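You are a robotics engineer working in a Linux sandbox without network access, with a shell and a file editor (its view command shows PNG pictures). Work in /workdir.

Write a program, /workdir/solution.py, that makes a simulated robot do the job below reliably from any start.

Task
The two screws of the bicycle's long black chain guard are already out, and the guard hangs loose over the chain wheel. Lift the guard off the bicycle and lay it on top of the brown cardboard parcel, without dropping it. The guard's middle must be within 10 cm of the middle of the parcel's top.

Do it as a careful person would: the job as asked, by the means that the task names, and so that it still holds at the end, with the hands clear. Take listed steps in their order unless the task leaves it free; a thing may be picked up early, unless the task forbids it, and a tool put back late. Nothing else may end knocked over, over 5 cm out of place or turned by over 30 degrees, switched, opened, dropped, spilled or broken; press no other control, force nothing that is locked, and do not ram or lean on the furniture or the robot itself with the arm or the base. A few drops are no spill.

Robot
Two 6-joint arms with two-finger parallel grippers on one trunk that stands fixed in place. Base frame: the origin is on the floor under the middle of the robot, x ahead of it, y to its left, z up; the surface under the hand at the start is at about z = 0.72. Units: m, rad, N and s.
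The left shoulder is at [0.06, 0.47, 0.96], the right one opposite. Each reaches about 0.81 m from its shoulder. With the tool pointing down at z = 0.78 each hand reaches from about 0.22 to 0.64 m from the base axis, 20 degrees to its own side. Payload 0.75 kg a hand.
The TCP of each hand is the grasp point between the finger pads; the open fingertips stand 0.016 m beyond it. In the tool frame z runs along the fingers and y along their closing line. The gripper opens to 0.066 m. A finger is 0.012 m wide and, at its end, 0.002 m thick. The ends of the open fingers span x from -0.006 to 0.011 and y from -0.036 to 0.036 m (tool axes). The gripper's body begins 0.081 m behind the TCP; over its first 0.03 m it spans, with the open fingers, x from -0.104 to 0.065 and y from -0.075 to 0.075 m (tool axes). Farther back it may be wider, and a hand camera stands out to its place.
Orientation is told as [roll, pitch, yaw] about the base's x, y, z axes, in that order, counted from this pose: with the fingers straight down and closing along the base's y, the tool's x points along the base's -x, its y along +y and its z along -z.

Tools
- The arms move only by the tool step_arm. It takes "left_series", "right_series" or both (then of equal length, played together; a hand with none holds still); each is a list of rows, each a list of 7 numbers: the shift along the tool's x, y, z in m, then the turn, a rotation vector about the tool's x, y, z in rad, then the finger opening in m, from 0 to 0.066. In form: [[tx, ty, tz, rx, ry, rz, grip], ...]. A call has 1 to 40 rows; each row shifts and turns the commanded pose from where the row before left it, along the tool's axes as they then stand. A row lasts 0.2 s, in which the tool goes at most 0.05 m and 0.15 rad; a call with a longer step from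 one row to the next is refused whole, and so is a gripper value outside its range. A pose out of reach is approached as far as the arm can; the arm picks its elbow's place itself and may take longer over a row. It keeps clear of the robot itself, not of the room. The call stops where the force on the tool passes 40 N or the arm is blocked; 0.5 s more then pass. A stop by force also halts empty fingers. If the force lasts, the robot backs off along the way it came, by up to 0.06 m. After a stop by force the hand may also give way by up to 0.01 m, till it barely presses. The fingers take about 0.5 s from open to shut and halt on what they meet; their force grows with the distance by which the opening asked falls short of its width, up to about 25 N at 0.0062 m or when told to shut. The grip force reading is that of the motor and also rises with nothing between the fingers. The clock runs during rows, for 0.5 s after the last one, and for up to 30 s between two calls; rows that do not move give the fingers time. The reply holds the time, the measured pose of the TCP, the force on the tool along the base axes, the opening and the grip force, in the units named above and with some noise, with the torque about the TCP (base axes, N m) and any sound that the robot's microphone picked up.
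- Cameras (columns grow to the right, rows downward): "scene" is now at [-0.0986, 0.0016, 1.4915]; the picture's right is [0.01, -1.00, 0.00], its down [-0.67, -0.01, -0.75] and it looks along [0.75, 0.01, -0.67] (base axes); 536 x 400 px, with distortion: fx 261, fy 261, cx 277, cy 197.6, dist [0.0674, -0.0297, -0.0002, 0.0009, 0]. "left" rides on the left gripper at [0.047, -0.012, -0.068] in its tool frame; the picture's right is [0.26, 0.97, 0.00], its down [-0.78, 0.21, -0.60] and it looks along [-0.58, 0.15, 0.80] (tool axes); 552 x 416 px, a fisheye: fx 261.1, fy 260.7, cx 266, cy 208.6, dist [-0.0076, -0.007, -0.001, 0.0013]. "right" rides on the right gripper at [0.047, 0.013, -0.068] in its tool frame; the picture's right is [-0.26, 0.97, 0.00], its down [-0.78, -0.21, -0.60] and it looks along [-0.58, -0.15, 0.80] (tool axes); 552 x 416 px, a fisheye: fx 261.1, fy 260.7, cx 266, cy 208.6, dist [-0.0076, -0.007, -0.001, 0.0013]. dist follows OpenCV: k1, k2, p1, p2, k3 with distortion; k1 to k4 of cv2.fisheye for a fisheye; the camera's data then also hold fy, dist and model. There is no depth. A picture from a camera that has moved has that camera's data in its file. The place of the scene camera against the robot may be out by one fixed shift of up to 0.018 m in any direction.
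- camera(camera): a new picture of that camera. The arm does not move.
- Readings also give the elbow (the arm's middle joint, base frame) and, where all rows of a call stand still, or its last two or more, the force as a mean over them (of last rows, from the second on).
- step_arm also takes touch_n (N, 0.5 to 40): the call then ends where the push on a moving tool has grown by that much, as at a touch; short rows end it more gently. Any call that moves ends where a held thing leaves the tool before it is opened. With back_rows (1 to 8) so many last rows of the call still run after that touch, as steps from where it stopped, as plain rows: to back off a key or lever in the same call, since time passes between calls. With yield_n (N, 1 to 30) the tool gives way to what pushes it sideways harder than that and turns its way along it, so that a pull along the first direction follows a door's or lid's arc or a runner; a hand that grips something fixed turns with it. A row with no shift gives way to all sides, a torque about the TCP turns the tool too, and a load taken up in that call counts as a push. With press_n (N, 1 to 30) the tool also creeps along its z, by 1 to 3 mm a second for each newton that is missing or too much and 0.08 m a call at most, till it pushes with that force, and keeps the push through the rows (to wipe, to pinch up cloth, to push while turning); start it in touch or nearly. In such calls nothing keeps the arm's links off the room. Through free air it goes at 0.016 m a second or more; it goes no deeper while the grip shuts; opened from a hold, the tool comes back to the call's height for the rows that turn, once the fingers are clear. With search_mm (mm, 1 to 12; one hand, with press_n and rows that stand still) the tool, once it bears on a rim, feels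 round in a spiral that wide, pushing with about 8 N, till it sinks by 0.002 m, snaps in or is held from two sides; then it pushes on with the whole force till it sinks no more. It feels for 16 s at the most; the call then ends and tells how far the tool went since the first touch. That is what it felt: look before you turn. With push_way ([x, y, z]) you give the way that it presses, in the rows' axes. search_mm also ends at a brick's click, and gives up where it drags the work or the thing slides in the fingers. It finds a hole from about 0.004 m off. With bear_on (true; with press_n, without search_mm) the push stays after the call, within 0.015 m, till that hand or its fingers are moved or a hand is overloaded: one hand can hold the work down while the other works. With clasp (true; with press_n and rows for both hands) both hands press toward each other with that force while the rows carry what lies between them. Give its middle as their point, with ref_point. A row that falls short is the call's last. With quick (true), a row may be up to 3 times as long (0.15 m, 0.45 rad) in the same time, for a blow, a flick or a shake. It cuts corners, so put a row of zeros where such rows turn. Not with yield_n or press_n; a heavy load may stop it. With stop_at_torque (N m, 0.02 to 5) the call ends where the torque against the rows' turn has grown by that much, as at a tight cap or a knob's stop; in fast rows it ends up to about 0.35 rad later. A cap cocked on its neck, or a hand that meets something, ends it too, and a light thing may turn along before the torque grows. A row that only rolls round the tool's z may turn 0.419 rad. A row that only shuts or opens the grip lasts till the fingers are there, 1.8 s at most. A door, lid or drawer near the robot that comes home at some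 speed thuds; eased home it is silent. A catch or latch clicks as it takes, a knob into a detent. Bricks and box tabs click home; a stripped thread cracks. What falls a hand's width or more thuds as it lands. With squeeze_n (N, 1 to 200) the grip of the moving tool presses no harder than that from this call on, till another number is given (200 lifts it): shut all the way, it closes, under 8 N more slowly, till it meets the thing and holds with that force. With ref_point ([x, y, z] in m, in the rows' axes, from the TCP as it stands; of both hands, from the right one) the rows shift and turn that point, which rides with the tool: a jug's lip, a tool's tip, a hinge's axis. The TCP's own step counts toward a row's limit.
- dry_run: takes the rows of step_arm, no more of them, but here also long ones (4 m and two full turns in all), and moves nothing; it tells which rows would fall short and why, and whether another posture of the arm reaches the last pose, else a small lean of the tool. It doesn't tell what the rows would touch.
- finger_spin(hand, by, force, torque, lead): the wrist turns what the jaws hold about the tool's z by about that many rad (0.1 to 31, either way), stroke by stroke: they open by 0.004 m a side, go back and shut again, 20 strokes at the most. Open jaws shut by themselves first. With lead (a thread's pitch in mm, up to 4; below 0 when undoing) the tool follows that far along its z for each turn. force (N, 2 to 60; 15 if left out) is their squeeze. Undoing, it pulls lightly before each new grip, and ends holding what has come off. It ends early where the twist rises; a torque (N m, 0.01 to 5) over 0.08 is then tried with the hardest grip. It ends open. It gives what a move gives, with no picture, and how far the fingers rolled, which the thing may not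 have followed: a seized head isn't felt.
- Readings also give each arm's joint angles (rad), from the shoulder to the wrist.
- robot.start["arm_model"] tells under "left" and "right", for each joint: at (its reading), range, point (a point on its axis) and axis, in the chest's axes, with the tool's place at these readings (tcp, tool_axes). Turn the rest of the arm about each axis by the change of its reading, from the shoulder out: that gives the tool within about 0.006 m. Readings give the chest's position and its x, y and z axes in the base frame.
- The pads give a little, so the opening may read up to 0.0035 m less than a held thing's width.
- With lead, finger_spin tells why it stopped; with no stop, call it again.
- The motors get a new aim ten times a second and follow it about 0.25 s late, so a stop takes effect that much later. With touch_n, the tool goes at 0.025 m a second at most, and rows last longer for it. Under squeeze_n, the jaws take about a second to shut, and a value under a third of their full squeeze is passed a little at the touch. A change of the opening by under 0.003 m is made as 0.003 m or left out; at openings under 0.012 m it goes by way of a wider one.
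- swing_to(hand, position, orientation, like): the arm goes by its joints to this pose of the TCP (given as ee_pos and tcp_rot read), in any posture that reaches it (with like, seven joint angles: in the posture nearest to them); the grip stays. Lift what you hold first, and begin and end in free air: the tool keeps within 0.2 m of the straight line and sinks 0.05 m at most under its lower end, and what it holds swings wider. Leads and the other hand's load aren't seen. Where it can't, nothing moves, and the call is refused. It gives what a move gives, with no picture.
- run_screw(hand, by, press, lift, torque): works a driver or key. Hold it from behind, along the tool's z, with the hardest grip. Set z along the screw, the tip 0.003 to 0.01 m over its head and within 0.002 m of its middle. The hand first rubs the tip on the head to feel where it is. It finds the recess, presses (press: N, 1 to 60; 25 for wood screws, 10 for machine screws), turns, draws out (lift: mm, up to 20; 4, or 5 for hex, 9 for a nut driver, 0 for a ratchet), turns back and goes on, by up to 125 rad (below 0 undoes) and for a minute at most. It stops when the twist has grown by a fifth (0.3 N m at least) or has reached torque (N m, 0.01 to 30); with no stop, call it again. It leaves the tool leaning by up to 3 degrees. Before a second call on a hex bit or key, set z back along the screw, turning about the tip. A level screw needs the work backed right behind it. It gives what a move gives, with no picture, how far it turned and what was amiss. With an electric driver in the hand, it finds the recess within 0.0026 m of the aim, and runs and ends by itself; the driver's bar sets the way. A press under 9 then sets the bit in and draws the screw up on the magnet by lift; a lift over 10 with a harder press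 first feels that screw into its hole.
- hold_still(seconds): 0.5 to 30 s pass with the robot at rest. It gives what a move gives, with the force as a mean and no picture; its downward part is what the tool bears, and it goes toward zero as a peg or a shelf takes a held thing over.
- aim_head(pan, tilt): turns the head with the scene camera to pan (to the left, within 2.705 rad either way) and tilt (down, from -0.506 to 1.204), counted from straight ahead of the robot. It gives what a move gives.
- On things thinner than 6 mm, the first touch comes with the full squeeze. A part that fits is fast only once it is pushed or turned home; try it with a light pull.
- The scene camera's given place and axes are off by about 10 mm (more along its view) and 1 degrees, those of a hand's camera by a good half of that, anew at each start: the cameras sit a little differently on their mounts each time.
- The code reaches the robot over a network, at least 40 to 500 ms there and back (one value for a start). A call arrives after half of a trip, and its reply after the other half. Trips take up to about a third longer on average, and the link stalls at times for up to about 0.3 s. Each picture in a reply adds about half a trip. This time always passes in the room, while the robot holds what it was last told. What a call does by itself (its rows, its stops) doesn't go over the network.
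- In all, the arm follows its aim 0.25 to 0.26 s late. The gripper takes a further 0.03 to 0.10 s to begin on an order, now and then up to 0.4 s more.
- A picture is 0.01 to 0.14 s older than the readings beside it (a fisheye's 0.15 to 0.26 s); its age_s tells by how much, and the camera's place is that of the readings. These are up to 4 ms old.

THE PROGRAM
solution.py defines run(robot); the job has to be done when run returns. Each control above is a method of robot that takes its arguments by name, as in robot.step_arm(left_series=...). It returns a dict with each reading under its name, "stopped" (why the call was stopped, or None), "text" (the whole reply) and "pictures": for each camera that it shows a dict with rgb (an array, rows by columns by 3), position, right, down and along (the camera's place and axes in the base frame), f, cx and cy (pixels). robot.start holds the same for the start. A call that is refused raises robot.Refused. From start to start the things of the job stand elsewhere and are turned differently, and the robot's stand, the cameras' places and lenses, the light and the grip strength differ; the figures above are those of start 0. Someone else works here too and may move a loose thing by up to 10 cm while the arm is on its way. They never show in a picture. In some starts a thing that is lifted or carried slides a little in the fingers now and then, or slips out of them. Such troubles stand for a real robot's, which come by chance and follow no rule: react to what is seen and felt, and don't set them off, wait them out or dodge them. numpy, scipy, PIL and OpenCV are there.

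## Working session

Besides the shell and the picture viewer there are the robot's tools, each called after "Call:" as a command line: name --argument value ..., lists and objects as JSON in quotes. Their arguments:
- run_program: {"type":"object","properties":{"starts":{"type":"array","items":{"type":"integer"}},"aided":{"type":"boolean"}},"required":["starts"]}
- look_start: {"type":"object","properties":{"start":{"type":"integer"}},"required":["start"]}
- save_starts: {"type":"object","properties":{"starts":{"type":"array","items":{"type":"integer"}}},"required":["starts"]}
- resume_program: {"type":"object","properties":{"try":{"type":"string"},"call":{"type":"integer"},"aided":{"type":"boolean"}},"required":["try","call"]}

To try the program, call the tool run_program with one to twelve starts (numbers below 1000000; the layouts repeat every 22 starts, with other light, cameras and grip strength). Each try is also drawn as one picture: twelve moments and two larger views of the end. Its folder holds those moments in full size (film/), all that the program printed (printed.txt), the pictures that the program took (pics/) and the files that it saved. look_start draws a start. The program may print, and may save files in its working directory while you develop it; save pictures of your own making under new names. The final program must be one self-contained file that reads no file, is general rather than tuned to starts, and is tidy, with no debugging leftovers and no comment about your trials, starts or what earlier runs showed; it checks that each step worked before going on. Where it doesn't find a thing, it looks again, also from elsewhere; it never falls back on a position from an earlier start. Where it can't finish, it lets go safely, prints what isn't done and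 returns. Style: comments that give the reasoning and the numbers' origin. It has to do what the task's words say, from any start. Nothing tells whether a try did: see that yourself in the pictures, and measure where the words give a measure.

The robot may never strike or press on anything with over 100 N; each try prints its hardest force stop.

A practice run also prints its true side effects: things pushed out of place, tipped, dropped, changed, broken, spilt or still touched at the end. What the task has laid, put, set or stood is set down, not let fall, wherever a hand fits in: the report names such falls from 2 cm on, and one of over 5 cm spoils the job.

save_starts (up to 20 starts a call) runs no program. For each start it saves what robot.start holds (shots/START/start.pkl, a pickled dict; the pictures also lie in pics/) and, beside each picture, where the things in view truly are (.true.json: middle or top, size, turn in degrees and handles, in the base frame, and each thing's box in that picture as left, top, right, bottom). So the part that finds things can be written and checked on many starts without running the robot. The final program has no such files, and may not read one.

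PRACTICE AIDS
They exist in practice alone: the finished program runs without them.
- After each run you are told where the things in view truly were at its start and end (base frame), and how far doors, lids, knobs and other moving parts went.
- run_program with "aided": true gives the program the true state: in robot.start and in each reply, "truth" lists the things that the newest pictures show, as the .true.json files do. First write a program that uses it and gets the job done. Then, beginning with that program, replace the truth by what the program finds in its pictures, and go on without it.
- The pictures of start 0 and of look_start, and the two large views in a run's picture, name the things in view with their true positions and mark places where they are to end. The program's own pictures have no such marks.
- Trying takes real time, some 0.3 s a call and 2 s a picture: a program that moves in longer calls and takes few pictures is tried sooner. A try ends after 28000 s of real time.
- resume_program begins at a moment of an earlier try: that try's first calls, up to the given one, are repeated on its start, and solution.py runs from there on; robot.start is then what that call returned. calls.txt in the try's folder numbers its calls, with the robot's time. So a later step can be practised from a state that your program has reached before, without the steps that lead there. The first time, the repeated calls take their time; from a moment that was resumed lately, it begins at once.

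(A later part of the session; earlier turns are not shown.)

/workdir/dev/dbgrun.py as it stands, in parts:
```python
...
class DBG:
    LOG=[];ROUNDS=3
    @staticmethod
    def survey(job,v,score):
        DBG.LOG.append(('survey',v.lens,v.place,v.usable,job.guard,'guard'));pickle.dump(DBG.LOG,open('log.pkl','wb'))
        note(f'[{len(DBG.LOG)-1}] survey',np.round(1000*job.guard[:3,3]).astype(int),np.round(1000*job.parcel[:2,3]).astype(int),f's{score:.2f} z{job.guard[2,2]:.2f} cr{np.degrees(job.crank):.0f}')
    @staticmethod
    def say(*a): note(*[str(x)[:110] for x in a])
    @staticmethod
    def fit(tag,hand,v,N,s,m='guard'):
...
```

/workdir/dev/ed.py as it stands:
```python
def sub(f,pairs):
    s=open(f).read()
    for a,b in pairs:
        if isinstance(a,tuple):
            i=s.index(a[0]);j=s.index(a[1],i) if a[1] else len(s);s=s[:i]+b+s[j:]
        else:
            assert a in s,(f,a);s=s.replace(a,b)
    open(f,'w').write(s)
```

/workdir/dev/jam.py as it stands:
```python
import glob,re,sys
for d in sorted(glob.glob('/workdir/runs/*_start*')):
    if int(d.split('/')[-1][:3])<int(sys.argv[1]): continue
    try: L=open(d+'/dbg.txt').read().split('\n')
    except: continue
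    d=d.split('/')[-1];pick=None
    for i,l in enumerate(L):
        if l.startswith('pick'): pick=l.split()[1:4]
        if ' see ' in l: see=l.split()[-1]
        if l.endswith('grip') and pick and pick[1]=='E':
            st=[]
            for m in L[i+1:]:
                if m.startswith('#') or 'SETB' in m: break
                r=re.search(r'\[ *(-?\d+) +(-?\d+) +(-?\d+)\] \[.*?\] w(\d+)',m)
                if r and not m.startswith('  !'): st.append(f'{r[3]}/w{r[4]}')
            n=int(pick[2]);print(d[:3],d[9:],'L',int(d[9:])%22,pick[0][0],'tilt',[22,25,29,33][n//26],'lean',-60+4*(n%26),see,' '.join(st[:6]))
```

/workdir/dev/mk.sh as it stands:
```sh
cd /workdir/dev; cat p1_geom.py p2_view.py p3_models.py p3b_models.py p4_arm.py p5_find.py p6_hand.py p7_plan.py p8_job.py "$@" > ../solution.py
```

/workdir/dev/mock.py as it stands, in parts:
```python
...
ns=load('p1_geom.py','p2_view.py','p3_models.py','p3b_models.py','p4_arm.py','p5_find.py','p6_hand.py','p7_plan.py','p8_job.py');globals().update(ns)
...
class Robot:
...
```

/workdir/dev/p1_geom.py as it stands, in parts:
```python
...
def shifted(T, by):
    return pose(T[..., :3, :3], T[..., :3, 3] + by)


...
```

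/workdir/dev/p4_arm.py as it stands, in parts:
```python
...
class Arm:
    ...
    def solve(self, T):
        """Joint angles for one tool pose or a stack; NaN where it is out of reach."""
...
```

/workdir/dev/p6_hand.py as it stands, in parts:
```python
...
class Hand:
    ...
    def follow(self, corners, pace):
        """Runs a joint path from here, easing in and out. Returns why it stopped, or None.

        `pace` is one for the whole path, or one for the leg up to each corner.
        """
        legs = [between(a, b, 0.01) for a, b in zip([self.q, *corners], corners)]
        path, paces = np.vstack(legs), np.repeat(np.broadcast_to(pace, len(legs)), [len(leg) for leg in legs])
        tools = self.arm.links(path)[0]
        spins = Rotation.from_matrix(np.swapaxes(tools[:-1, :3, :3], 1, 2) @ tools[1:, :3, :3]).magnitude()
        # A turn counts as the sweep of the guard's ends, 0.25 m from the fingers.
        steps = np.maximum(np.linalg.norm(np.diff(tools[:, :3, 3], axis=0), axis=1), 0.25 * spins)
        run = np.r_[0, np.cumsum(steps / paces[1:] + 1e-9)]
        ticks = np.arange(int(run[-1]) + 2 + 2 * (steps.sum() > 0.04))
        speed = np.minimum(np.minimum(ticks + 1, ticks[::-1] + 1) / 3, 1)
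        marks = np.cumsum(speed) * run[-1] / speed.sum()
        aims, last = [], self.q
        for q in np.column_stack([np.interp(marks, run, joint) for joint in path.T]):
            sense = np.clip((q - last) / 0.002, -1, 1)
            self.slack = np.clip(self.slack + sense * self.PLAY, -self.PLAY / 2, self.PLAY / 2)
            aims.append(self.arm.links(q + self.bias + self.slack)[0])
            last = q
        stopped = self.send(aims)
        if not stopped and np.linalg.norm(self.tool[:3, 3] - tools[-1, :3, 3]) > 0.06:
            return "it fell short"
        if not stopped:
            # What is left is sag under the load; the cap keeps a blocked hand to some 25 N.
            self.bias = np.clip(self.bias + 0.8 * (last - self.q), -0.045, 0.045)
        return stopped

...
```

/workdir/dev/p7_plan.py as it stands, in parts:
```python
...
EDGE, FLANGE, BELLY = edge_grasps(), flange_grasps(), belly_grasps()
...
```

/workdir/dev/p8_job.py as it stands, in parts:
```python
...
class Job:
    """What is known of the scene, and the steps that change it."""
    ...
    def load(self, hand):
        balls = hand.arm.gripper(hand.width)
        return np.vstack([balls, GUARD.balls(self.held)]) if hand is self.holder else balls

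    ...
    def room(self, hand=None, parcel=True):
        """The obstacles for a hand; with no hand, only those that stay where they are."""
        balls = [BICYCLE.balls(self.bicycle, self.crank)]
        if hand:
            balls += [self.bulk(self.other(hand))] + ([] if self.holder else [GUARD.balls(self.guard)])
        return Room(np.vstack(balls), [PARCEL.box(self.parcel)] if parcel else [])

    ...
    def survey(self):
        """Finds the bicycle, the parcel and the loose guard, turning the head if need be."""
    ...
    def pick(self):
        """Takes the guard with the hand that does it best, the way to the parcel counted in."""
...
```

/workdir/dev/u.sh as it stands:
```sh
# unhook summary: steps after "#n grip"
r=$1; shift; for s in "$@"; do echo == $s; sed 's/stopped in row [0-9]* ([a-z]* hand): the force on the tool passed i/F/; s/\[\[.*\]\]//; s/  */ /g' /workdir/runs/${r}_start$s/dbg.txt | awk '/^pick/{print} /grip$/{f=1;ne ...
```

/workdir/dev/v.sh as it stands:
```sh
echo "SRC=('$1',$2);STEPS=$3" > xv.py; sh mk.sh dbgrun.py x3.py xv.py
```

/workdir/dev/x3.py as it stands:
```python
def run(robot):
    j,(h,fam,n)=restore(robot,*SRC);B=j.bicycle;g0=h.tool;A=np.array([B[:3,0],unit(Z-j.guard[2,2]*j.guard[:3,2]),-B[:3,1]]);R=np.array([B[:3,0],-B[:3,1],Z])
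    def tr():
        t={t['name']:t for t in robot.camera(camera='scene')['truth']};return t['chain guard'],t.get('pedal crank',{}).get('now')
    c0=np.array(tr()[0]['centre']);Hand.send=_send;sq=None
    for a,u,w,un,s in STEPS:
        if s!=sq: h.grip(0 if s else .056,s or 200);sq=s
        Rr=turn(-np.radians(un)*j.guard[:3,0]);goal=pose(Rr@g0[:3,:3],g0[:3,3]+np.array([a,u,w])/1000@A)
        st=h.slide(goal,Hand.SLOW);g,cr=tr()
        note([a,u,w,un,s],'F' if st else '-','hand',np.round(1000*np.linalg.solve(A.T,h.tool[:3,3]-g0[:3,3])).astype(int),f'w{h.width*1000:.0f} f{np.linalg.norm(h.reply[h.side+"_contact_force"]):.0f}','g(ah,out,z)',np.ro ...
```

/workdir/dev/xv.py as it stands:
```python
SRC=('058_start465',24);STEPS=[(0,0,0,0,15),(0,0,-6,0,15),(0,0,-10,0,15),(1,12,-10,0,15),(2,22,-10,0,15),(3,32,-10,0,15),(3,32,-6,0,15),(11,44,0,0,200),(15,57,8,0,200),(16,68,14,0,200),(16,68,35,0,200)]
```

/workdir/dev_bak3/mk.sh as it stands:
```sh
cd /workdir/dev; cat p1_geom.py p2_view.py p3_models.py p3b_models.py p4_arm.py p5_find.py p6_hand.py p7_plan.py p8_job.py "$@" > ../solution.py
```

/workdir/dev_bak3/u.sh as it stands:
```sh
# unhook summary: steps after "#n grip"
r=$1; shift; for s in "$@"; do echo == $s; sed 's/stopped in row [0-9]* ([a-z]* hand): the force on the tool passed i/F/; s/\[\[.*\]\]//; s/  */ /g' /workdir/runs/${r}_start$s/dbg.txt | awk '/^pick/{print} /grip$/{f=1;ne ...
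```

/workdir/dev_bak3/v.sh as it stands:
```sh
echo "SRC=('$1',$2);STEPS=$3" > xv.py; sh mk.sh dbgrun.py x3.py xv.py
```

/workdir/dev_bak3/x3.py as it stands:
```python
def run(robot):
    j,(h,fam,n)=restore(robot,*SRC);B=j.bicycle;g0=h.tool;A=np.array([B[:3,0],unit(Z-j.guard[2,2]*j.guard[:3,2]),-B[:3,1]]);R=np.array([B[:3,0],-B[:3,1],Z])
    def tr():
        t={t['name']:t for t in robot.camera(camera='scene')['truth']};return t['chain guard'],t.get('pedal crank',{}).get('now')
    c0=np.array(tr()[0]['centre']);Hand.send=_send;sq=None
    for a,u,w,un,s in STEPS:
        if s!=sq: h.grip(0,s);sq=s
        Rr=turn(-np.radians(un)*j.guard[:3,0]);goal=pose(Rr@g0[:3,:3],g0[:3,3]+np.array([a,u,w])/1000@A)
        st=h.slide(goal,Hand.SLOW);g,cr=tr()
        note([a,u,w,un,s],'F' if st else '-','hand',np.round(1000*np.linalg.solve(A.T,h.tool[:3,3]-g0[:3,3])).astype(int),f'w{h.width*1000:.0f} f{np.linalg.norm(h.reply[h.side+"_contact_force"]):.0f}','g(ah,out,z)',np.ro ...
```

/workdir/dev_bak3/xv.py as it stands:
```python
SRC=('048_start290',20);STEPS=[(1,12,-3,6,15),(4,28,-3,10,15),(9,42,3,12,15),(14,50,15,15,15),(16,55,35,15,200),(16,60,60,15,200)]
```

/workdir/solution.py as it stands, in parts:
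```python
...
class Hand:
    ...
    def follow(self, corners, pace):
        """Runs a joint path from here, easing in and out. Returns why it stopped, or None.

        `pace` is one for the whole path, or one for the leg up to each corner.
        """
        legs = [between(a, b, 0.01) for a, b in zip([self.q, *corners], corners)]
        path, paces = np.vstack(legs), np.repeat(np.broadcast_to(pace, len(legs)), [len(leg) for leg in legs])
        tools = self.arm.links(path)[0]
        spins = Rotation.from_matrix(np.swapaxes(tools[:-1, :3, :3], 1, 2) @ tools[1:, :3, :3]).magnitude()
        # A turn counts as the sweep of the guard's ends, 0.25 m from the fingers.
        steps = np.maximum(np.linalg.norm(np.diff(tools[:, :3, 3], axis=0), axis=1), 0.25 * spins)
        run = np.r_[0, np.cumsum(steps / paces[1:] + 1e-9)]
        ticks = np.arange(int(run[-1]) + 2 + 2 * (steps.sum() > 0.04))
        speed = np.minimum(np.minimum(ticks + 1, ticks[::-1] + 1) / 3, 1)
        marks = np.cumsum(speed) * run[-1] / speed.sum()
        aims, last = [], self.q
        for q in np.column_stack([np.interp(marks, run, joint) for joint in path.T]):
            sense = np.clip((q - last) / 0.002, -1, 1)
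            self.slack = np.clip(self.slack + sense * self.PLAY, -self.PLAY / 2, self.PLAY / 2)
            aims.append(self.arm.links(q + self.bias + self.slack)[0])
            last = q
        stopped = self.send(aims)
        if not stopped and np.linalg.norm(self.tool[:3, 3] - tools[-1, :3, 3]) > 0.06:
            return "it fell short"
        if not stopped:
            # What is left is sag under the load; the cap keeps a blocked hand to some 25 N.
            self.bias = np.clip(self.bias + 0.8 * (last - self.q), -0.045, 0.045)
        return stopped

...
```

```bash
cd /workdir/runs; python3 ../dev/jam.py 58; cd ../dev; cat bk.py | head -30; cat mock.py | head -60
```

```text
058 463 L 1 l tilt 25 lean 16 36,66,13 -6/w36 8/w31 1/w31 0/w31 5/w31 1/w31
058 465 L 3 l tilt 29 lean 28 36,62,16 -18/w42 -27/w40 -38/w38 -49/w36 -20/w33 -1/w31
058 466 L 4 l tilt 25 lean 12 37,65,15 -7/w36 -8/w35 7/w30 4/w30 3/w30 1/w30
058 469 L 7 l tilt 22 lean 40 31,63,11 -5/w36 -1/w35 5/w32 5/w32 2/w31 0/w31
058 471 L 9 l tilt 29 lean 24 35,62,16 -1/w40 -13/w39 -26/w37 -1/w30 2/w30 3/w30
058 474 L 12 l tilt 25 lean 12 39,66,13 -8/w36 3/w31 -2/w31 1/w31 3/w31 2/w31
058 476 L 14 l tilt 25 lean 12 37,67,16 -5/w36 8/w31 2/w31 0/w31 3/w31 4/w31
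058 480 L 18 l tilt 25 lean 24 36,65,14 -6/w37 -15/w36 10/w30 2/w30 2/w30 1/w30
059 484 L 0 l tilt 25 lean -8 43,67,14 -7/w35 -3/w34 9/w30 3/w30 3/w30 2/w30
059 486 L 2 l tilt 25 lean -32 47,62,15 -8/w36 -2/w34 -1/w33 -3/w33 13/w31 5/w31
059 490 L 6 l tilt 25 lean 4 41,65,15 -6/w37 -14/w36 14/w29 1/w29 1/w29 1/w29
059 494 L 10 l tilt 25 lean 0 43,65,14 -5/w36 -4/w35 9/w30 5/w30 2/w30 1/w30
059 495 L 11 l tilt 25 lean 8 41,66,16 -5/w36 13/w31 4/w31 3/w31 2/w31 2/w31
059 497 L 13 l tilt 29 lean 28 35,60,16 -23/w42 -33/w41 -46/w40 -53/w35 -40/w32 -16/w31
059 499 L 15 l tilt 25 lean -16 45,65,14 -8/w36 -7/w35 11/w31 3/w31 2/w31 2/w31
from data import *
import json,sys
def truth(s):
    T={t['name']:t for c in ('left','right','scene') for t in json.load(open(f'../shots/{s}/pics/000_{c}.true.json'))['things']}
    return T
def bikepose(s):
    t=truth(s)
    if s%22==8: y=np.array([.7071,-.7071,0]);x=np.cross(y,Z);return pose(np.c_[x,y,Z],np.array([.493,-.494,0])+.013*y)
    for n,o,sg in (('rear wheel',(-.5,0),1),('rear sprocket',(-.5,0),1),('pedal crank',(0,0),1),('right pedal',(-.135,0),1)):
        if n in t:
            y=unit(t[n]['axis']);x=np.cross(y,Z);return pose(np.c_[x,y,Z],np.array(t[n]['pivot'])*[1,1,0]-o[0]*x)
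    print(s,t.keys())
def ring(c,axis,r,a0=0,a1=360,n=24):
    axis=unit(axis);u=unit(np.cross(axis,Z));v=np.cross(u,axis);a=np.radians(np.linspace(a0,a1,n+1))[:,None]
    return np.array(c)+r*(np.cos(a)*u+np.sin(a)*v)
def scene(s): return View(pickle.load(open(f'../shots/{s}/start.pkl','rb'))['pictures']['scene'])
if __name__=='__main__':
    ims=[]
    for s in (19,8,7,5):
        v=scene(s);B=bikepose(s);im=draw(v,[],s=1.6,mask=False)
        for x in np.arange(-.9,1.01,.1):
            P=v.project(apply(B,np.c_[np.full(20,x),np.zeros(20),np.linspace(.8,1.7,20)]))*1.6
            cv2.polylines(im,[np.int32(P)],False,(0,200,0) if abs(round(x*10))%5 else (0,0,255),1,cv2.LINE_AA)
        for z in np.arange(.8,1.71,.1):
            P=v.project(apply(B,np.c_[np.linspace(-.9,1,20),np.zeros(20),np.full(20,z)]))*1.6
            cv2.polylines(im,[np.int32(P)],False,(0,200,0) if abs(round(z*10))%5 else (0,0,255),1,cv2.LINE_AA)
        ims.append(im)
    save(mont(ims,2))
import sys,time,os
from bk import *
ns=load('p1_geom.py','p2_view.py','p3_models.py','p3b_models.py','p4_arm.py','p5_find.py','p6_hand.py','p7_plan.py','p8_job.py');globals().update(ns)
class D:
    ROUNDS=1
    say=staticmethod(lambda *a:print(*a,end=' | '));variant=staticmethod(lambda V:V[0])
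    fit=step=survey=staticmethod(lambda *a:None)
    @staticmethod
    def way(arm,room,load,path,band,spare,margin):
        f=lambda p:'/'.join(f'{1000*x:.0f}' for x in np.percentile(room.clearance(arm,p,load),[0,15]))+f' L{np.linalg.norm(np.diff(p,axis=0)*Arm.LEVERS,axis=1).sum():.0f}'
        if os.environ.get('W') or margin<.03 or spare<-.005: print(f'(m{1000*margin:.0f} {f(path)} > {f(band)} sp{1000*spare:.0f})',end=' ')
    @staticmethod
    def place(job,T,c):
        g=inverse(job.parcel)@T@job.held;print(f'place c{c:.1f} off{1000*np.linalg.norm(g[:2,3]):.0f} roll{np.degrees(np.arccos(np.clip(g[2,2],-1,1))):.0f}',end=' | ')
ns['DBG']=D
class Robot:
    def __init__(s,n):
        s.start=pickle.load(open(f'../shots/{n}/start.pkl','rb'));s.r=dict(s.start);s.r['stopped']=None;s.rows=0;s.trace=[]
        s.q={h:np.delete(s.start[h+'_joint angles'],2) for h in HANDS}
        for h in HANDS: s.put(h,s.q[h])
    def put(s,h,q):
        s.q[h]=q;T=Arm(h).links(q)[0];s.r[h+'_ee_pos']=T[:3,3];s.r[h+'_tcp_rot']=Rotation.from_matrix(T[:3,:3]@DOWN).as_euler('xyz');s.r[h+'_joint angles']=np.insert(q,2,0);s.trace.append((h,q))
    def step_arm(s,**k):
        for h in HANDS:
            for r in k.get(h+'_series',[]):
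                a=Arm(h);a.LOW=a.LOW-.15;a.HIGH=a.HIGH+.15
                q=a.solve(a.links(s.q[h])[0]@pose(turn(r[3:6]),r[:3]));s.rows+=1
                if np.isnan(q).any(): print('NAN',end=' ');break
                s.put(h,q);s.r[h+'_grip_width']=r[6] or s.width
        return s.r
    def swing_to(s,hand,like,**k): s.put(hand,np.delete(like,2));print('swing',end=' ');return s.r
    def hold_still(s,**k): return s.r
    def aim_head(s,**k): return s.r
    def camera(s,**k): return s.start
def go(n,move=(0,0)):
    rb=Robot(n);ns['Hand'].PLAY=np.zeros(6);job=ns['Job'](rb);t=time.time();print(n,end=': ');job.survey();job.parcel=shifted(job.parcel,[*move,0])
    class V:
        hide_balls=lambda *a:None
    def hold(): job.guard=job.holder.tool@job.held;return V()
    job.sight=lambda *a:0;job.bicycle_moved=lambda v:False;job.check_hold=hold;job.overview=lambda *a:None
    g0=job.grasp
    def grasp(hand,family,*a): rb.width=.03 if family is ns["EDGE"] else np.mean(family.widths);g0(hand,family,*a)
    job.grasp=grasp;al,fp=ns['align'],ns['find_parcel'];ns['align']=lambda v,m,T,*a,**k:(T,1);ns['find_parcel']=lambda v:None
    try:
        job.pick();job.lay()
        for h in job.hands: job.withdraw(h)
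    except ns['Setback'] as e: print('SETBACK',e,end=' ')
    ns['align'],ns['find_parcel']=al,fp;print('rows',rb.rows,f'{time.time()-t:.0f}s');return job,rb
if __name__=='__main__':
    for n in map(int,sys.argv[1:]): go(n)
```

```bash
cd /workdir/dev; cat > op.py <<'E'
from mock import *
for n in map(int,sys.argv[1:]):
    rb=Robot(n);job=ns['Job'](rb);job.survey();E=ns['EDGE'];out=ns['unhooking'](job.guard,job.bicycle);print(n,np.round(job.guard[:3,3],3))
    for hand in job.hands:
        tools=job.guard@E.tools;q=hand.arm.solve(tools)
        st=np.stack([*job.guard@E.looks,tools,*(shifted(tools,b) for b in out)])
        c=ns['rate_way_in'](hand.arm,job.room(hand),st,-.008,.02)
        if np.isfinite(c).any():
            print(hand.side,' '.join(f'{l:8d}' for l in range(-60,41,4)[::2]))
            for r,row,qq in zip((22,25,29,33),c.reshape(4,-1),q.reshape(4,-1,6)): print(f'{r:4d}',' '.join(f'{x:4.1f}/{e[2]:.1f}' if np.isfinite(x) else '       -' for x,e in zip(row[1::2],qq[1::2])))
E
OMP_NUM_THREADS=1 python3 op.py 3 13 9 | cut -c1-5,50-
```

```text
3 [0.
left       -20      -12       -4        4       12       20       28       36
  22         -        -        -        -        -        -  4.9/0.7  4.1/0.7
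  25         -        -        -        -        -  4.2/0.7  3.0/0.8  2.8/0.8
  29         -        -        -        -  3.8/0.7  2.3/0.8  1.9/0.9  2.2/0.9
  33         -        -        -  4.1/0.7  2.2/0.8  1.5/0.9  1.4/1.0  1.8/1.0
13 [0
left       -20      -12       -4        4       12       20       28       36
  22   4.5/0.8  2.0/0.9  1.2/1.0  0.7/1.1  0.4/1.2  0.3/1.2  0.3/1.3  1.0/1.3
  25   2.6/0.9  1.4/1.0  0.8/1.1  0.4/1.2  0.2/1.2  0.1/1.3  0.3/1.3  1.2/1.4
  29   1.6/1.0  0.9/1.1  0.5/1.1  0.6/1.2  1.0/1.3  0.5/1.3  0.6/1.4  2.9/1.4
  33   1.0/1.0  0.6/1.1  0.3/1.2  1.5/1.3        -  1.3/1.4        -        -
9 [0.
left       -20      -12       -4        4       12       20       28       36
  22         -        -        -  5.0/0.7  2.6/0.8  2.0/0.9  1.8/1.0  1.7/1.0
  25         -        -        -  2.8/0.8  1.8/0.9  1.3/1.0  1.1/1.0  1.5/1.1
  29         -        -  3.3/0.8  1.8/0.9  1.1/1.0  0.7/1.1  0.7/1.1  1.3/1.1
  33         -  3.8/0.8  2.0/0.9  1.2/1.0  1.3/1.1  0.8/1.1  0.9/1.2        -
```

```bash
cd /workdir/dev; cat > x5.py <<'E'
import os,re
K=int(re.findall(r'start(\d+)',os.getcwd())[-1])
def run(robot):
    t=TILT[K];EDGE.costs=EDGE.costs+np.where(np.arange(104)//26==[22,25,29,33].index(t),0,np.inf)
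    j=Job(robot);j.survey();j.pick()
E
echo "TILT={465:25,497:25,466:29,474:29}" > xv.py; sh mk.sh dbgrun.py x5.py xv.py
```

```text
(no output)
```

Call:
run_program --starts '[465,497,466,474]' --aided true

```text
start 465: the program ran to its end; ended at 67 s after 37 calls; force stops 3, the hardest at 40 N; side effects: chain guard is still touched; picture: runs/066_start465/film.png
truly, at the start (base frame, m): chain guard middle [0.705, 0.223, 1.022], turned -92.0 degrees; parcel middle [0.534, -0.097, 0.795], turned 102.0 degrees; stand catch middle [0.68, 0.631, 1.092], turned to -0.0 degrees (shut 0.0, open 90.0); rear guard bracket middle [0.699, 0.337, 1.11], turned to 0.0 degrees (shut 0.0, open 0.0); front wheel middle [0.722, -0.521, 1.063], turned to -0.6 degrees (shut 0.0, open 360.0); rear sprocket middle [0.715, 0.597, 1.112], turned to -2.3 degrees (shut 0.0, open 360.0); right pedal middle [0.612, 0.232, 0.942], turned to 0.0 degrees (shut 0.0, open 360.0)
truly, at the end (base frame, m): chain guard middle [0.655, 0.206, 1.079], turned -93.0 degrees; parcel middle [0.534, -0.097, 0.795], turned 102.0 degrees; pedal crank middle [0.749, 0.097, 1.058], turned to -19.9 degrees (shut 0.0, open 360.0); rear brake stirrup middle [0.759, 0.242, 1.053], slid to -0.0 (shut 0.0, open 0.004); right pedal middle [0.612, 0.187, 0.905], turned to 0.0 degrees (shut 0.0, open 360.0); long brake rod middle [0.739, -0.085, 1.269], slid to -0.0 (shut -0.001, open 0.005); bicycle middle [0.762, 0.324, 1.34], turned -90.0 degrees; left pedal middle [0.911, 0.007, 1.212], turned to 0.0 degrees (shut 0.0, open 360.0); rear sprocket middle [0.715, 0.597, 1.113], turned to -47.8 degrees (shut 0.0, open 360.0); front wheel middle [0.722, -0.521, 1.062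], turned to -0.6 degrees (shut 0.0, open 360.0); rear wheel middle [0.762, 0.597, 1.112], turned to 0.0 degrees (shut 0.0, open 360.0)
truly, parts that move: stand catch turns from 0 (shut) to 90 (open) degrees: -0 at the start, -0 to -0 on the way, -0 at the end; rear guard bracket turns from 0 (shut) to 0 (open) degrees: 0 at the start, 0 to 0 on the way, -0 at the end; front wheel turns from 0 (shut) to 360 (open) degrees: -0.6 at the start, -0.6 to -0.6 on the way, -0.6 at the end; rear sprocket turns from 0 (shut) to 360 (open) degrees: -2.3 at the start, -47.8 to -2.3 on the way, -47.8 at the end; right pedal turns from 0 (shut) to 360 (open) degrees: 0 at the start, 0 to 0 on the way, 0 at the end; rear brake stirrup slides from 0 (shut) to 4 (open) mm: -0 at the start, -0 to -0 on the way, -0 at the end; rear wheel turns from 0 (shut) to 360 (open) degrees: 0 at the start, 0 to 0 on the way, 0 at the end; pedal crank turns from 0 (shut) to 360 (open) degrees: -1 at the start, -19.9 to -1 on the way, -19.9 at the end

start 497: the program ran to its end; ended at 60 s after 37 calls; force stops 1, the hardest at 40 N; side effects: chain guard is still touched; picture: runs/066_start497/film.png
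truly, at the start (base frame, m): chain guard middle [0.705, 0.223, 1.022], turned -92.0 degrees; parcel middle [0.526, -0.08, 0.795], turned -2.0 degrees; stand catch middle [0.68, 0.631, 1.092], turned to -0.0 degrees (shut 0.0, open 90.0); rear guard bracket middle [0.699, 0.337, 1.11], turned to 0.0 degrees (shut 0.0, open 0.0); front wheel middle [0.722, -0.521, 1.063], turned to -0.6 degrees (shut 0.0, open 360.0); rear sprocket middle [0.715, 0.597, 1.112], turned to -2.3 degrees (shut 0.0, open 360.0); right pedal middle [0.612, 0.232, 0.942], turned to 0.0 degrees (shut 0.0, open 360.0)
truly, at the end (base frame, m): chain guard middle [0.653, 0.198, 1.088], turned -97.0 degrees; parcel middle [0.526, -0.08, 0.795], turned -2.0 degrees; pedal crank middle [0.749, 0.097, 1.058], turned to -1.3 degrees (shut 0.0, open 360.0); rear brake stirrup middle [0.759, 0.242, 1.053], slid to -0.0 (shut 0.0, open 0.004); right pedal middle [0.612, 0.231, 0.941], turned to 0.0 degrees (shut 0.0, open 360.0); front guard bracket middle [0.708, 0.0, 1.087], turned to 0.0 degrees (shut 0.0, open 0.0); long brake rod middle [0.739, -0.085, 1.269], slid to -0.0 (shut -0.001, open 0.005); bicycle middle [0.762, 0.324, 1.34], turned -90.0 degrees; left pedal middle [0.911, -0.037, 1.175], turned to 0.0 degrees (shut 0.0, open 360.0); rear sprocket middle [0.715, 0.597, 1.113], turned to -3.2 degrees (shut 0.0, open 360.0); front wheel middle [0.722, -0.521, 1.063], turned to -0.6 degrees (shut 0.0, open 360.0); rear wheel middle [0.762, 0.597, 1.112], turned to 0.0 degrees (shut 0.0, open 360.0)
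truly, parts that move: stand catch turns from 0 (shut) to 90 (open) degrees: -0 at the start, -0 to -0 on the way, -0 at the end; rear guard bracket turns from 0 (shut) to 0 (open) degrees: 0 at the start, 0 to 0 on the way, -0 at the end; front wheel turns from 0 (shut) to 360 (open) degrees: -0.6 at the start, -0.6 to -0.6 on the way, -0.6 at the end; rear sprocket turns from 0 (shut) to 360 (open) degrees: -2.3 at the start, -3.3 to -2.3 on the way, -3.2 at the end; right pedal turns from 0 (shut) to 360 (open) degrees: 0 at the start, 0 to 0 on the way, 0 at the end; rear brake stirrup slides from 0 (shut) to 4 (open) mm: -0 at the start, -0 to -0 on the way, -0 at the end; rear wheel turns from 0 (shut) to 360 (open) degrees: 0 at the start, 0 to 0 on the way, 0 at the end; pedal crank turns from 0 (shut) to 360 (open) degrees: -1 at the start, -1.4 to -1 on the way, -1.3 at the end

start 466: the program ran to its end; ended at 60 s after 35 calls; force stops 0; side effects: chain guard is still touched; picture: runs/066_start466/film.png
truly, at the start (base frame, m): chain guard middle [0.605, 0.123, 1.022], turned -92.0 degrees; parcel middle [0.456, -0.118, 0.795], turned 30.0 degrees; stand catch middle [0.58, 0.531, 1.092], turned to -0.0 degrees (shut 0.0, open 90.0); rear sprocket middle [0.615, 0.497, 1.112], turned to -2.3 degrees (shut 0.0, open 360.0); rear wheel middle [0.662, 0.497, 1.112], turned to 0.0 degrees (shut 0.0, open 360.0); front wheel middle [0.622, -0.621, 1.063], turned to -0.6 degrees (shut 0.0, open 360.0); rear guard bracket middle [0.599, 0.237, 1.11], turned to 0.0 degrees (shut 0.0, open 0.0); front brake stirrup middle [0.639, -0.448, 1.407], slid to -0.0 (shut 0.0, open 0.004)
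truly, at the end (base frame, m): chain guard middle [0.556, 0.104, 1.078], turned -95.0 degrees; parcel middle [0.456, -0.118, 0.795], turned 30.0 degrees; rear brake stirrup middle [0.659, 0.142, 1.053], slid to -0.0 (shut 0.0, open 0.004); pedal crank middle [0.649, -0.003, 1.058], turned to -1.5 degrees (shut 0.0, open 360.0); right pedal middle [0.512, 0.131, 0.941], turned to 0.0 degrees (shut 0.0, open 360.0); long brake rod middle [0.639, -0.185, 1.269], slid to -0.0 (shut -0.001, open 0.005); bicycle middle [0.662, 0.224, 1.34], turned -90.0 degrees; front wheel middle [0.622, -0.621, 1.062], turned to -0.6 degrees (shut 0.0, open 360.0); left pedal middle [0.811, -0.137, 1.176], turned to 0.0 degrees (shut 0.0, open 360.0); front brake stirrup middle [0.638, -0.448, 1.406], slid to -0.0 (shut 0.0, open 0.004); rear sprocket middle [0.615, 0.497, 1.112], turned to -3.6 degrees (shut 0.0, open 360.0); rear wheel middle [0.662, 0.497, 1.112], turned to 0.0 degrees (shut 0.0, open 360.0)
truly, parts that move: stand catch turns from 0 (shut) to 90 (open) degrees: -0 at the start, -0 to -0 on the way, -0 at the end; rear sprocket turns from 0 (shut) to 360 (open) degrees: -2.3 at the start, -3.6 to -2.3 on the way, -3.6 at the end; rear wheel turns from 0 (shut) to 360 (open) degrees: 0 at the start, 0 to 0 on the way, 0 at the end; front wheel turns from 0 (shut) to 360 (open) degrees: -0.6 at the start, -0.6 to -0.6 on the way, -0.6 at the end; rear guard bracket turns from 0 (shut) to 0 (open) degrees: 0 at the start, 0 to 0 on the way, -0 at the end; front brake stirrup slides from 0 (shut) to 4 (open) mm: -0 at the start, -0 to -0 on the way, -0 at the end; right pedal turns from 0 (shut) to 360 (open) degrees: 0 at the start, 0 to 0 on the way, 0 at the end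; bicycle stand turns from 0 (shut) to 72 (open) degrees: -0 at the start, -0 to -0 on the way, -0 at the end

start 474: the program ran to its end; ended at 58 s after 35 calls; force stops 0; side effects: chain guard is still touched; picture: runs/066_start474/film.png
truly, at the start (base frame, m): chain guard middle [0.555, 0.073, 1.022], turned -92.0 degrees; parcel middle [0.434, -0.14, 0.795], turned 61.0 degrees; stand catch middle [0.53, 0.481, 1.092], turned to -0.0 degrees (shut 0.0, open 90.0); rear sprocket middle [0.565, 0.447, 1.112], turned to -2.3 degrees (shut 0.0, open 360.0); rear wheel middle [0.612, 0.447, 1.112], turned to 0.0 degrees (shut 0.0, open 360.0); front wheel middle [0.572, -0.671, 1.063], turned to -0.6 degrees (shut 0.0, open 360.0); rear guard bracket middle [0.549, 0.187, 1.11], turned to 0.0 degrees (shut 0.0, open 0.0); front brake stirrup middle [0.589, -0.498, 1.407], slid to -0.0 (shut 0.0, open 0.004); long brake rod middle [0.589, -0.235, 1.269], slid to -0.0 (shut -0.001, open 0.005); upper bell crank middle [0.59, -0.375, 1.423], turned to -0.0 degrees (shut -3.0, open 15.0); bicycle stand middle [0.611, 0.43, 0.887], turned to -0.0 degrees (shut 0.0, open 72.0)
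truly, at the end (base frame, m): chain guard middle [0.506, 0.052, 1.082], turned -95.0 degrees; parcel middle [0.434, -0.14, 0.795], turned 61.0 degrees; pedal crank middle [0.599, -0.053, 1.058], turned to -1.6 degrees (shut 0.0, open 360.0); rear brake stirrup middle [0.609, 0.092, 1.053], slid to -0.0 (shut 0.0, open 0.004); right pedal middle [0.462, 0.08, 0.941], turned to 0.0 degrees (shut 0.0, open 360.0); long brake rod middle [0.589, -0.235, 1.269], slid to -0.0 (shut -0.001, open 0.005); bicycle middle [0.612, 0.174, 1.34], turned -90.0 degrees; front wheel middle [0.572, -0.671, 1.062], turned to -0.6 degrees (shut 0.0, open 360.0); left pedal middle [0.761, -0.186, 1.176], turned to 0.0 degrees (shut 0.0, open 360.0); front brake stirrup middle [0.589, -0.498, 1.406], slid to -0.0 (shut 0.0, open 0.004); upper bell crank middle [0.59, -0.375, 1.423], turned to -0.0 degrees (shut -3.0, open 15.0); rear sprocket middle [0.565, 0.447, 1.112], turned to -3.9 degrees (shut 0.0, open 360.0); rear wheel middle [0.612, 0.447, 1.112], turned to 0.0 degrees (shut 0.0, open 360.0)
truly, parts that move: stand catch turns from 0 (shut) to 90 (open) degrees: -0 at the start, -0 to -0 on the way, -0 at the end; rear sprocket turns from 0 (shut) to 360 (open) degrees: -2.3 at the start, -4 to -2.3 on the way, -3.9 at the end; rear wheel turns from 0 (shut) to 360 (open) degrees: 0 at the start, 0 to 0 on the way, 0 at the end; front wheel turns from 0 (shut) to 360 (open) degrees: -0.6 at the start, -0.6 to -0.6 on the way, -0.6 at the end; rear guard bracket turns from 0 (shut) to 0 (open) degrees: 0 at the start, 0 to 0 on the way, -0 at the end; front brake stirrup slides from 0 (shut) to 4 (open) mm: -0 at the start, -0 to -0 on the way, -0 at the end; long brake rod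 slides from -1 (shut) to 5 (open) mm: -0 at the start, -0 to -0 on the way, -0 at the end; upper bell crank turns from -3 (shut) to 15 (open) degrees: -0 at the start, -0 to -0 on the way, -0 at the end
```

```bash
cd /workdir/dev; python3 jam.py 66; N=8 sh u.sh 066 465 497 466 474 | sed 's/ \[[-0-9 ]*\] w/ w/'
```

```text
066 465 L 3 l tilt 25 lean 32 34,62,15 -22/w40 -29/w39 -40/w37 -51/w34 -19/w31 -2/w31
066 466 L 4 l tilt 29 lean 8 39,64,15 -4/w38 -7/w37 1/w32 3/w32 2/w32 0/w32
066 474 L 12 l tilt 29 lean 12 38,64,14 -6/w38 1/w35 1/w31 1/w31 4/w31 1/w31
066 497 L 13 l tilt 25 lean 28 34,63,15 -14/w38 -22/w37 -28/w35 -1/w30 4/w30 3/w30
== 465
pick left E 49 [4.4 4.5 4.8 5.3]
  !1  [ 3 2 -22] w40 [ 706 223 1023] -92 107 [0.868, 1.178] cr-1.6
  !2  [ 10 8 -29] w39 [ 707 223 1029] -92 109 [0.878, 1.179] cr-1.6
  !1  [ 13 12 -40] w37 [ 706 223 1030] -94 113 [0.881, 1.178] cr-5.1
  !2  stopped in row 23 (left hand): the force on the tool passed [ 18 15 -51] w34 [ 708 225
  !0  [ 2 -1 -19] w31 [ 679 205 1060] -92 127 [0.895, 1.225] cr-19.9
  !0  [ 1 0 -2] w31 [ 655 206 1079] -93 128 [0.913, 1.245] cr-19.9
== 497
pick left E 48 [4.1 4.2 4.3 5. ]
  !2  [ 2 -1 -14] w38 [ 706 222 1034] -93 110 [0.888, 1.181] cr-1.4
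  !2  [ 8 6 -22] w37 [ 706 221 1038] -93 111 [0.894, 1.182] cr-1.4
  !1  [ 9 7 -28] w35 [ 705 218 1047] -95 118 [0.909, 1.184] cr-1.3
  !0  [-3 -8 -1] w30 [ 696 189 1082] -97 127 [0.907, 1.258] cr-1.3
  !0  [-1 -1 4] w30 [ 677 196 1089] -98 128 [0.915, 1.262] cr-1.3
  !0  [-1 0 3] w30 [ 653 198 1088] -97 129 [0.915, 1.26] cr-1.3
== 466
pick left E 69 [3.2 4.3]
  !0  [-3 -5 -4] w38 [ 606 121 1040] -93 111 [0.901, 1.18] cr-1.5
  !0  [-2 -2 -7] w37 [ 604 114 1047] -94 114 [0.902, 1.193] cr-1.5
  !0  [6 1 1] w32 [ 615 105 1067] -95 124 [0.901, 1.233] cr-1.5
  !0  [4 5 3] w32 [ 607 109 1081] -94 126 [0.918, 1.244] cr-1.5
  !0  [1 1 2] w32 [ 582 104 1079] -95 125 [0.917, 1.241] cr-1.5
  !0  [0 2 0] w32 [ 556 104 1078] -95 125 [0.914, 1.242] cr-1.5
== 474
pick left E 70 [3.2 3.8]
  !0  [-2 -3 -6] w38 [ 556 72 1038] -93 112 [0.897, 1.18] cr-1.6
  !0  [-5 -6 1] w35 [ 552 61 1058] -95 119 [0.922, 1.194] cr-1.6
  !0  [3 1 1] w31 [ 563 55 1071] -95 130 [0.907, 1.235] cr-1.6
  !0  [3 2 1] w31 [ 554 55 1081] -95 131 [0.919, 1.244] cr-1.6
  !0  [0 1 4] w31 [ 531 53 1086] -96 131 [0.924, 1.247] cr-1.6
  !0  [1 0 1] w31 [ 506 52 1082] -95 131 [0.921, 1.243] cr-1.6
```

```bash
cd /workdir/dev; sed -i 's/,g\[.foot_top_z.\],cr)/,g["foot_top_z"],cr,np.round(1000*h.bias).astype(int),np.round(h.reply[h.side+"_contact_force"]).astype(int))/' x3.py; sh v.sh 058_start465 24 "[(3,32,-2,0,15),(3,32,-2,0,15),(3,32,-2,0,15),(3,32,-2,0,15),(3,32,-2,0,15),(11,44,2,0,200),(11,44,2,0,200),(15,57,8,0,200),(16,68,14,0,200),(16,68,35,0,200)]"; sed -i 's/-0.045, 0.045/-0.1, 0.1/' ../solution.py
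```

```text
(no output)
```

Call:
resume_program --try "runs/058_start465" --call 24 --aided true

```text
start 465: the program ran to its end; ended at 71 s after 25 calls; force stops 2, the hardest at 40 N; side effects: chain guard is still touched; picture: runs/067_start465/film.png
truly, at the start (base frame, m): chain guard middle [0.705, 0.223, 1.022], turned -92.0 degrees; parcel middle [0.534, -0.097, 0.795], turned 102.0 degrees; stand catch middle [0.68, 0.631, 1.092], turned to -0.0 degrees (shut 0.0, open 90.0); rear guard bracket middle [0.699, 0.337, 1.11], turned to 0.0 degrees (shut 0.0, open 0.0); front wheel middle [0.722, -0.521, 1.063], turned to -0.6 degrees (shut 0.0, open 360.0); rear sprocket middle [0.715, 0.597, 1.112], turned to -2.3 degrees (shut 0.0, open 360.0); right pedal middle [0.612, 0.232, 0.942], turned to 0.0 degrees (shut 0.0, open 360.0)
truly, at the end (base frame, m): chain guard middle [0.686, 0.199, 1.086], turned -100.0 degrees; parcel middle [0.534, -0.097, 0.795], turned 102.0 degrees; pedal crank middle [0.749, 0.097, 1.058], turned to -1.5 degrees (shut 0.0, open 360.0); front guard bracket middle [0.707, 0.0, 1.087], turned to 0.0 degrees (shut 0.0, open 0.0); right pedal middle [0.612, 0.231, 0.941], turned to 0.0 degrees (shut 0.0, open 360.0); long brake rod middle [0.739, -0.085, 1.269], slid to -0.0 (shut -0.001, open 0.005); bicycle middle [0.762, 0.324, 1.34], turned -90.0 degrees; left pedal middle [0.911, -0.037, 1.176], turned to 0.0 degrees (shut 0.0, open 360.0); rear sprocket middle [0.715, 0.597, 1.112], turned to -3.6 degrees (shut 0.0, open 360.0); front wheel middle [0.721, -0.521, 1.062], turned to -0.6 degrees (shut 0.0, open 360.0); rear wheel middle [0.762, 0.597, 1.112], turned to 0.0 degrees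 (shut 0.0, open 360.0)
truly, parts that move: stand catch turns from 0 (shut) to 90 (open) degrees: -0 at the start, -0 to -0 on the way, -0 at the end; rear guard bracket turns from 0 (shut) to 0 (open) degrees: 0 at the start, 0 to 0 on the way, -0 at the end; front wheel turns from 0 (shut) to 360 (open) degrees: -0.6 at the start, -0.6 to -0.6 on the way, -0.6 at the end; rear sprocket turns from 0 (shut) to 360 (open) degrees: -2.3 at the start, -3.6 to -2.3 on the way, -3.6 at the end; right pedal turns from 0 (shut) to 360 (open) degrees: 0 at the start, 0 to 0 on the way, 0 at the end; pedal crank turns from 0 (shut) to 360 (open) degrees: -1 at the start, -1.5 to -1 on the way, -1.5 at the end; front guard bracket turns from 0 (shut) to 0 (open) degrees: 0 at the start, 0 to 0 on the way, 0 at the end; left pedal turns from 0 (shut) to 360 (open) degrees: 0 at the start, 0 to 0 on the way, 0 at the end
```

```bash
cd /workdir/runs/067_start465; cat dbg.txt | sed 's/  */ /g'
```

```text
#0 grip
[3, 32, -2, 0, 15] - hand [1 7 2] w42 f22 g(ah,out,z) [0 0 0] -92.0 106 [0.866, 1.178] -1.5 [ 1 -39 -8 22 -7 -22] [-11 6 -18]
[3, 32, -2, 0, 15] - hand [ 7 21 1] w40 f13 g(ah,out,z) [ 1 -1 13] -92.0 110 [0.892, 1.179] -1.5 [ -2 -52 -4 28 -16 -24] [ 0 -1 -13]
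[3, 32, -2, 0, 15] - hand [ 8 22 1] w40 f31 g(ah,out,z) [ 1 -1 15] -92.0 110 [0.895, 1.179] -1.5 [ -6 -63 -3 22 -22 -16] [30 -6 -5]
[3, 32, -2, 0, 15] - hand [ 7 22 2] w40 f10 g(ah,out,z) [ 1 -1 14] -92.0 110 [0.893, 1.179] -1.5 [-6 -8 -3 2 -1 -6] [ 8 -2 -4]
[3, 32, -2, 0, 15] - hand [ 8 24 1] w40 f10 g(ah,out,z) [ 1 -1 16] -93.0 111 [0.897, 1.179] -1.5 [-10 -16 -6 -7 -4 7] [ 8 -4 -4]
[11, 44, 2, 0, 200] - hand [ 8 25 3] w39 f13 g(ah,out,z) [ 1 -1 17] -93.0 112 [0.898, 1.179] -1.5 [ -5 -33 -13 0 -4 4] [ 2 2 -13]
[11, 44, 2, 0, 200] - hand [ 9 26 3] w38 f22 g(ah,out,z) [ 1 -1 18] -93.0 113 [0.902, 1.179] -1.5 [ -4 -49 -16 19 -6 -13] [ -4 3 -21]
[15, 57, 8, 0, 200] - hand [10 27 8] w36 f22 g(ah,out,z) [ 2 -1 21] -94.0 118 [0.907, 1.179] -1.5 [ 10 -26 -13 1 2 15] [22 -1 -4]
[16, 68, 14, 0, 200] - hand [22 68 16] w30 f14 g(ah,out,z) [29 1 60] -99.0 131 [0.905, 1.259] -1.5 [ 1 -28 -8 10 3 -5] [ 4 -1 -13]
[16, 68, 35, 0, 200] - hand [17 72 35] w30 f28 g(ah,out,z) [24 19 64] -100.0 132 [0.91, 1.262] -1.5 [ -2 -25 -8 3 7 -3] [27 -8 0]
```

```bash
cd /workdir/dev; python3 - <<'E'
from ed import sub
sub('p6_hand.py',[('''            # What is left is sag under the load; the cap keeps a blocked hand to some 25 N.
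            self.bias = np.clip(self.bias + 0.8 * (last - self.q), -0.045, 0.045)''','''            # What is left is sag under the load. The cap is worth 11 N with the arm stretched
            # and 25 N with it folded (the shoulder yields about 0.01 rad per N m).
            self.bias = np.clip(self.bias + 0.8 * (last - self.q), -0.07, 0.07)''')])
E
sed -i 's/ROUNDS=3/ROUNDS=4/' dbgrun.py; sh mk.sh dbgrun.py
```

```text
(no output)
```

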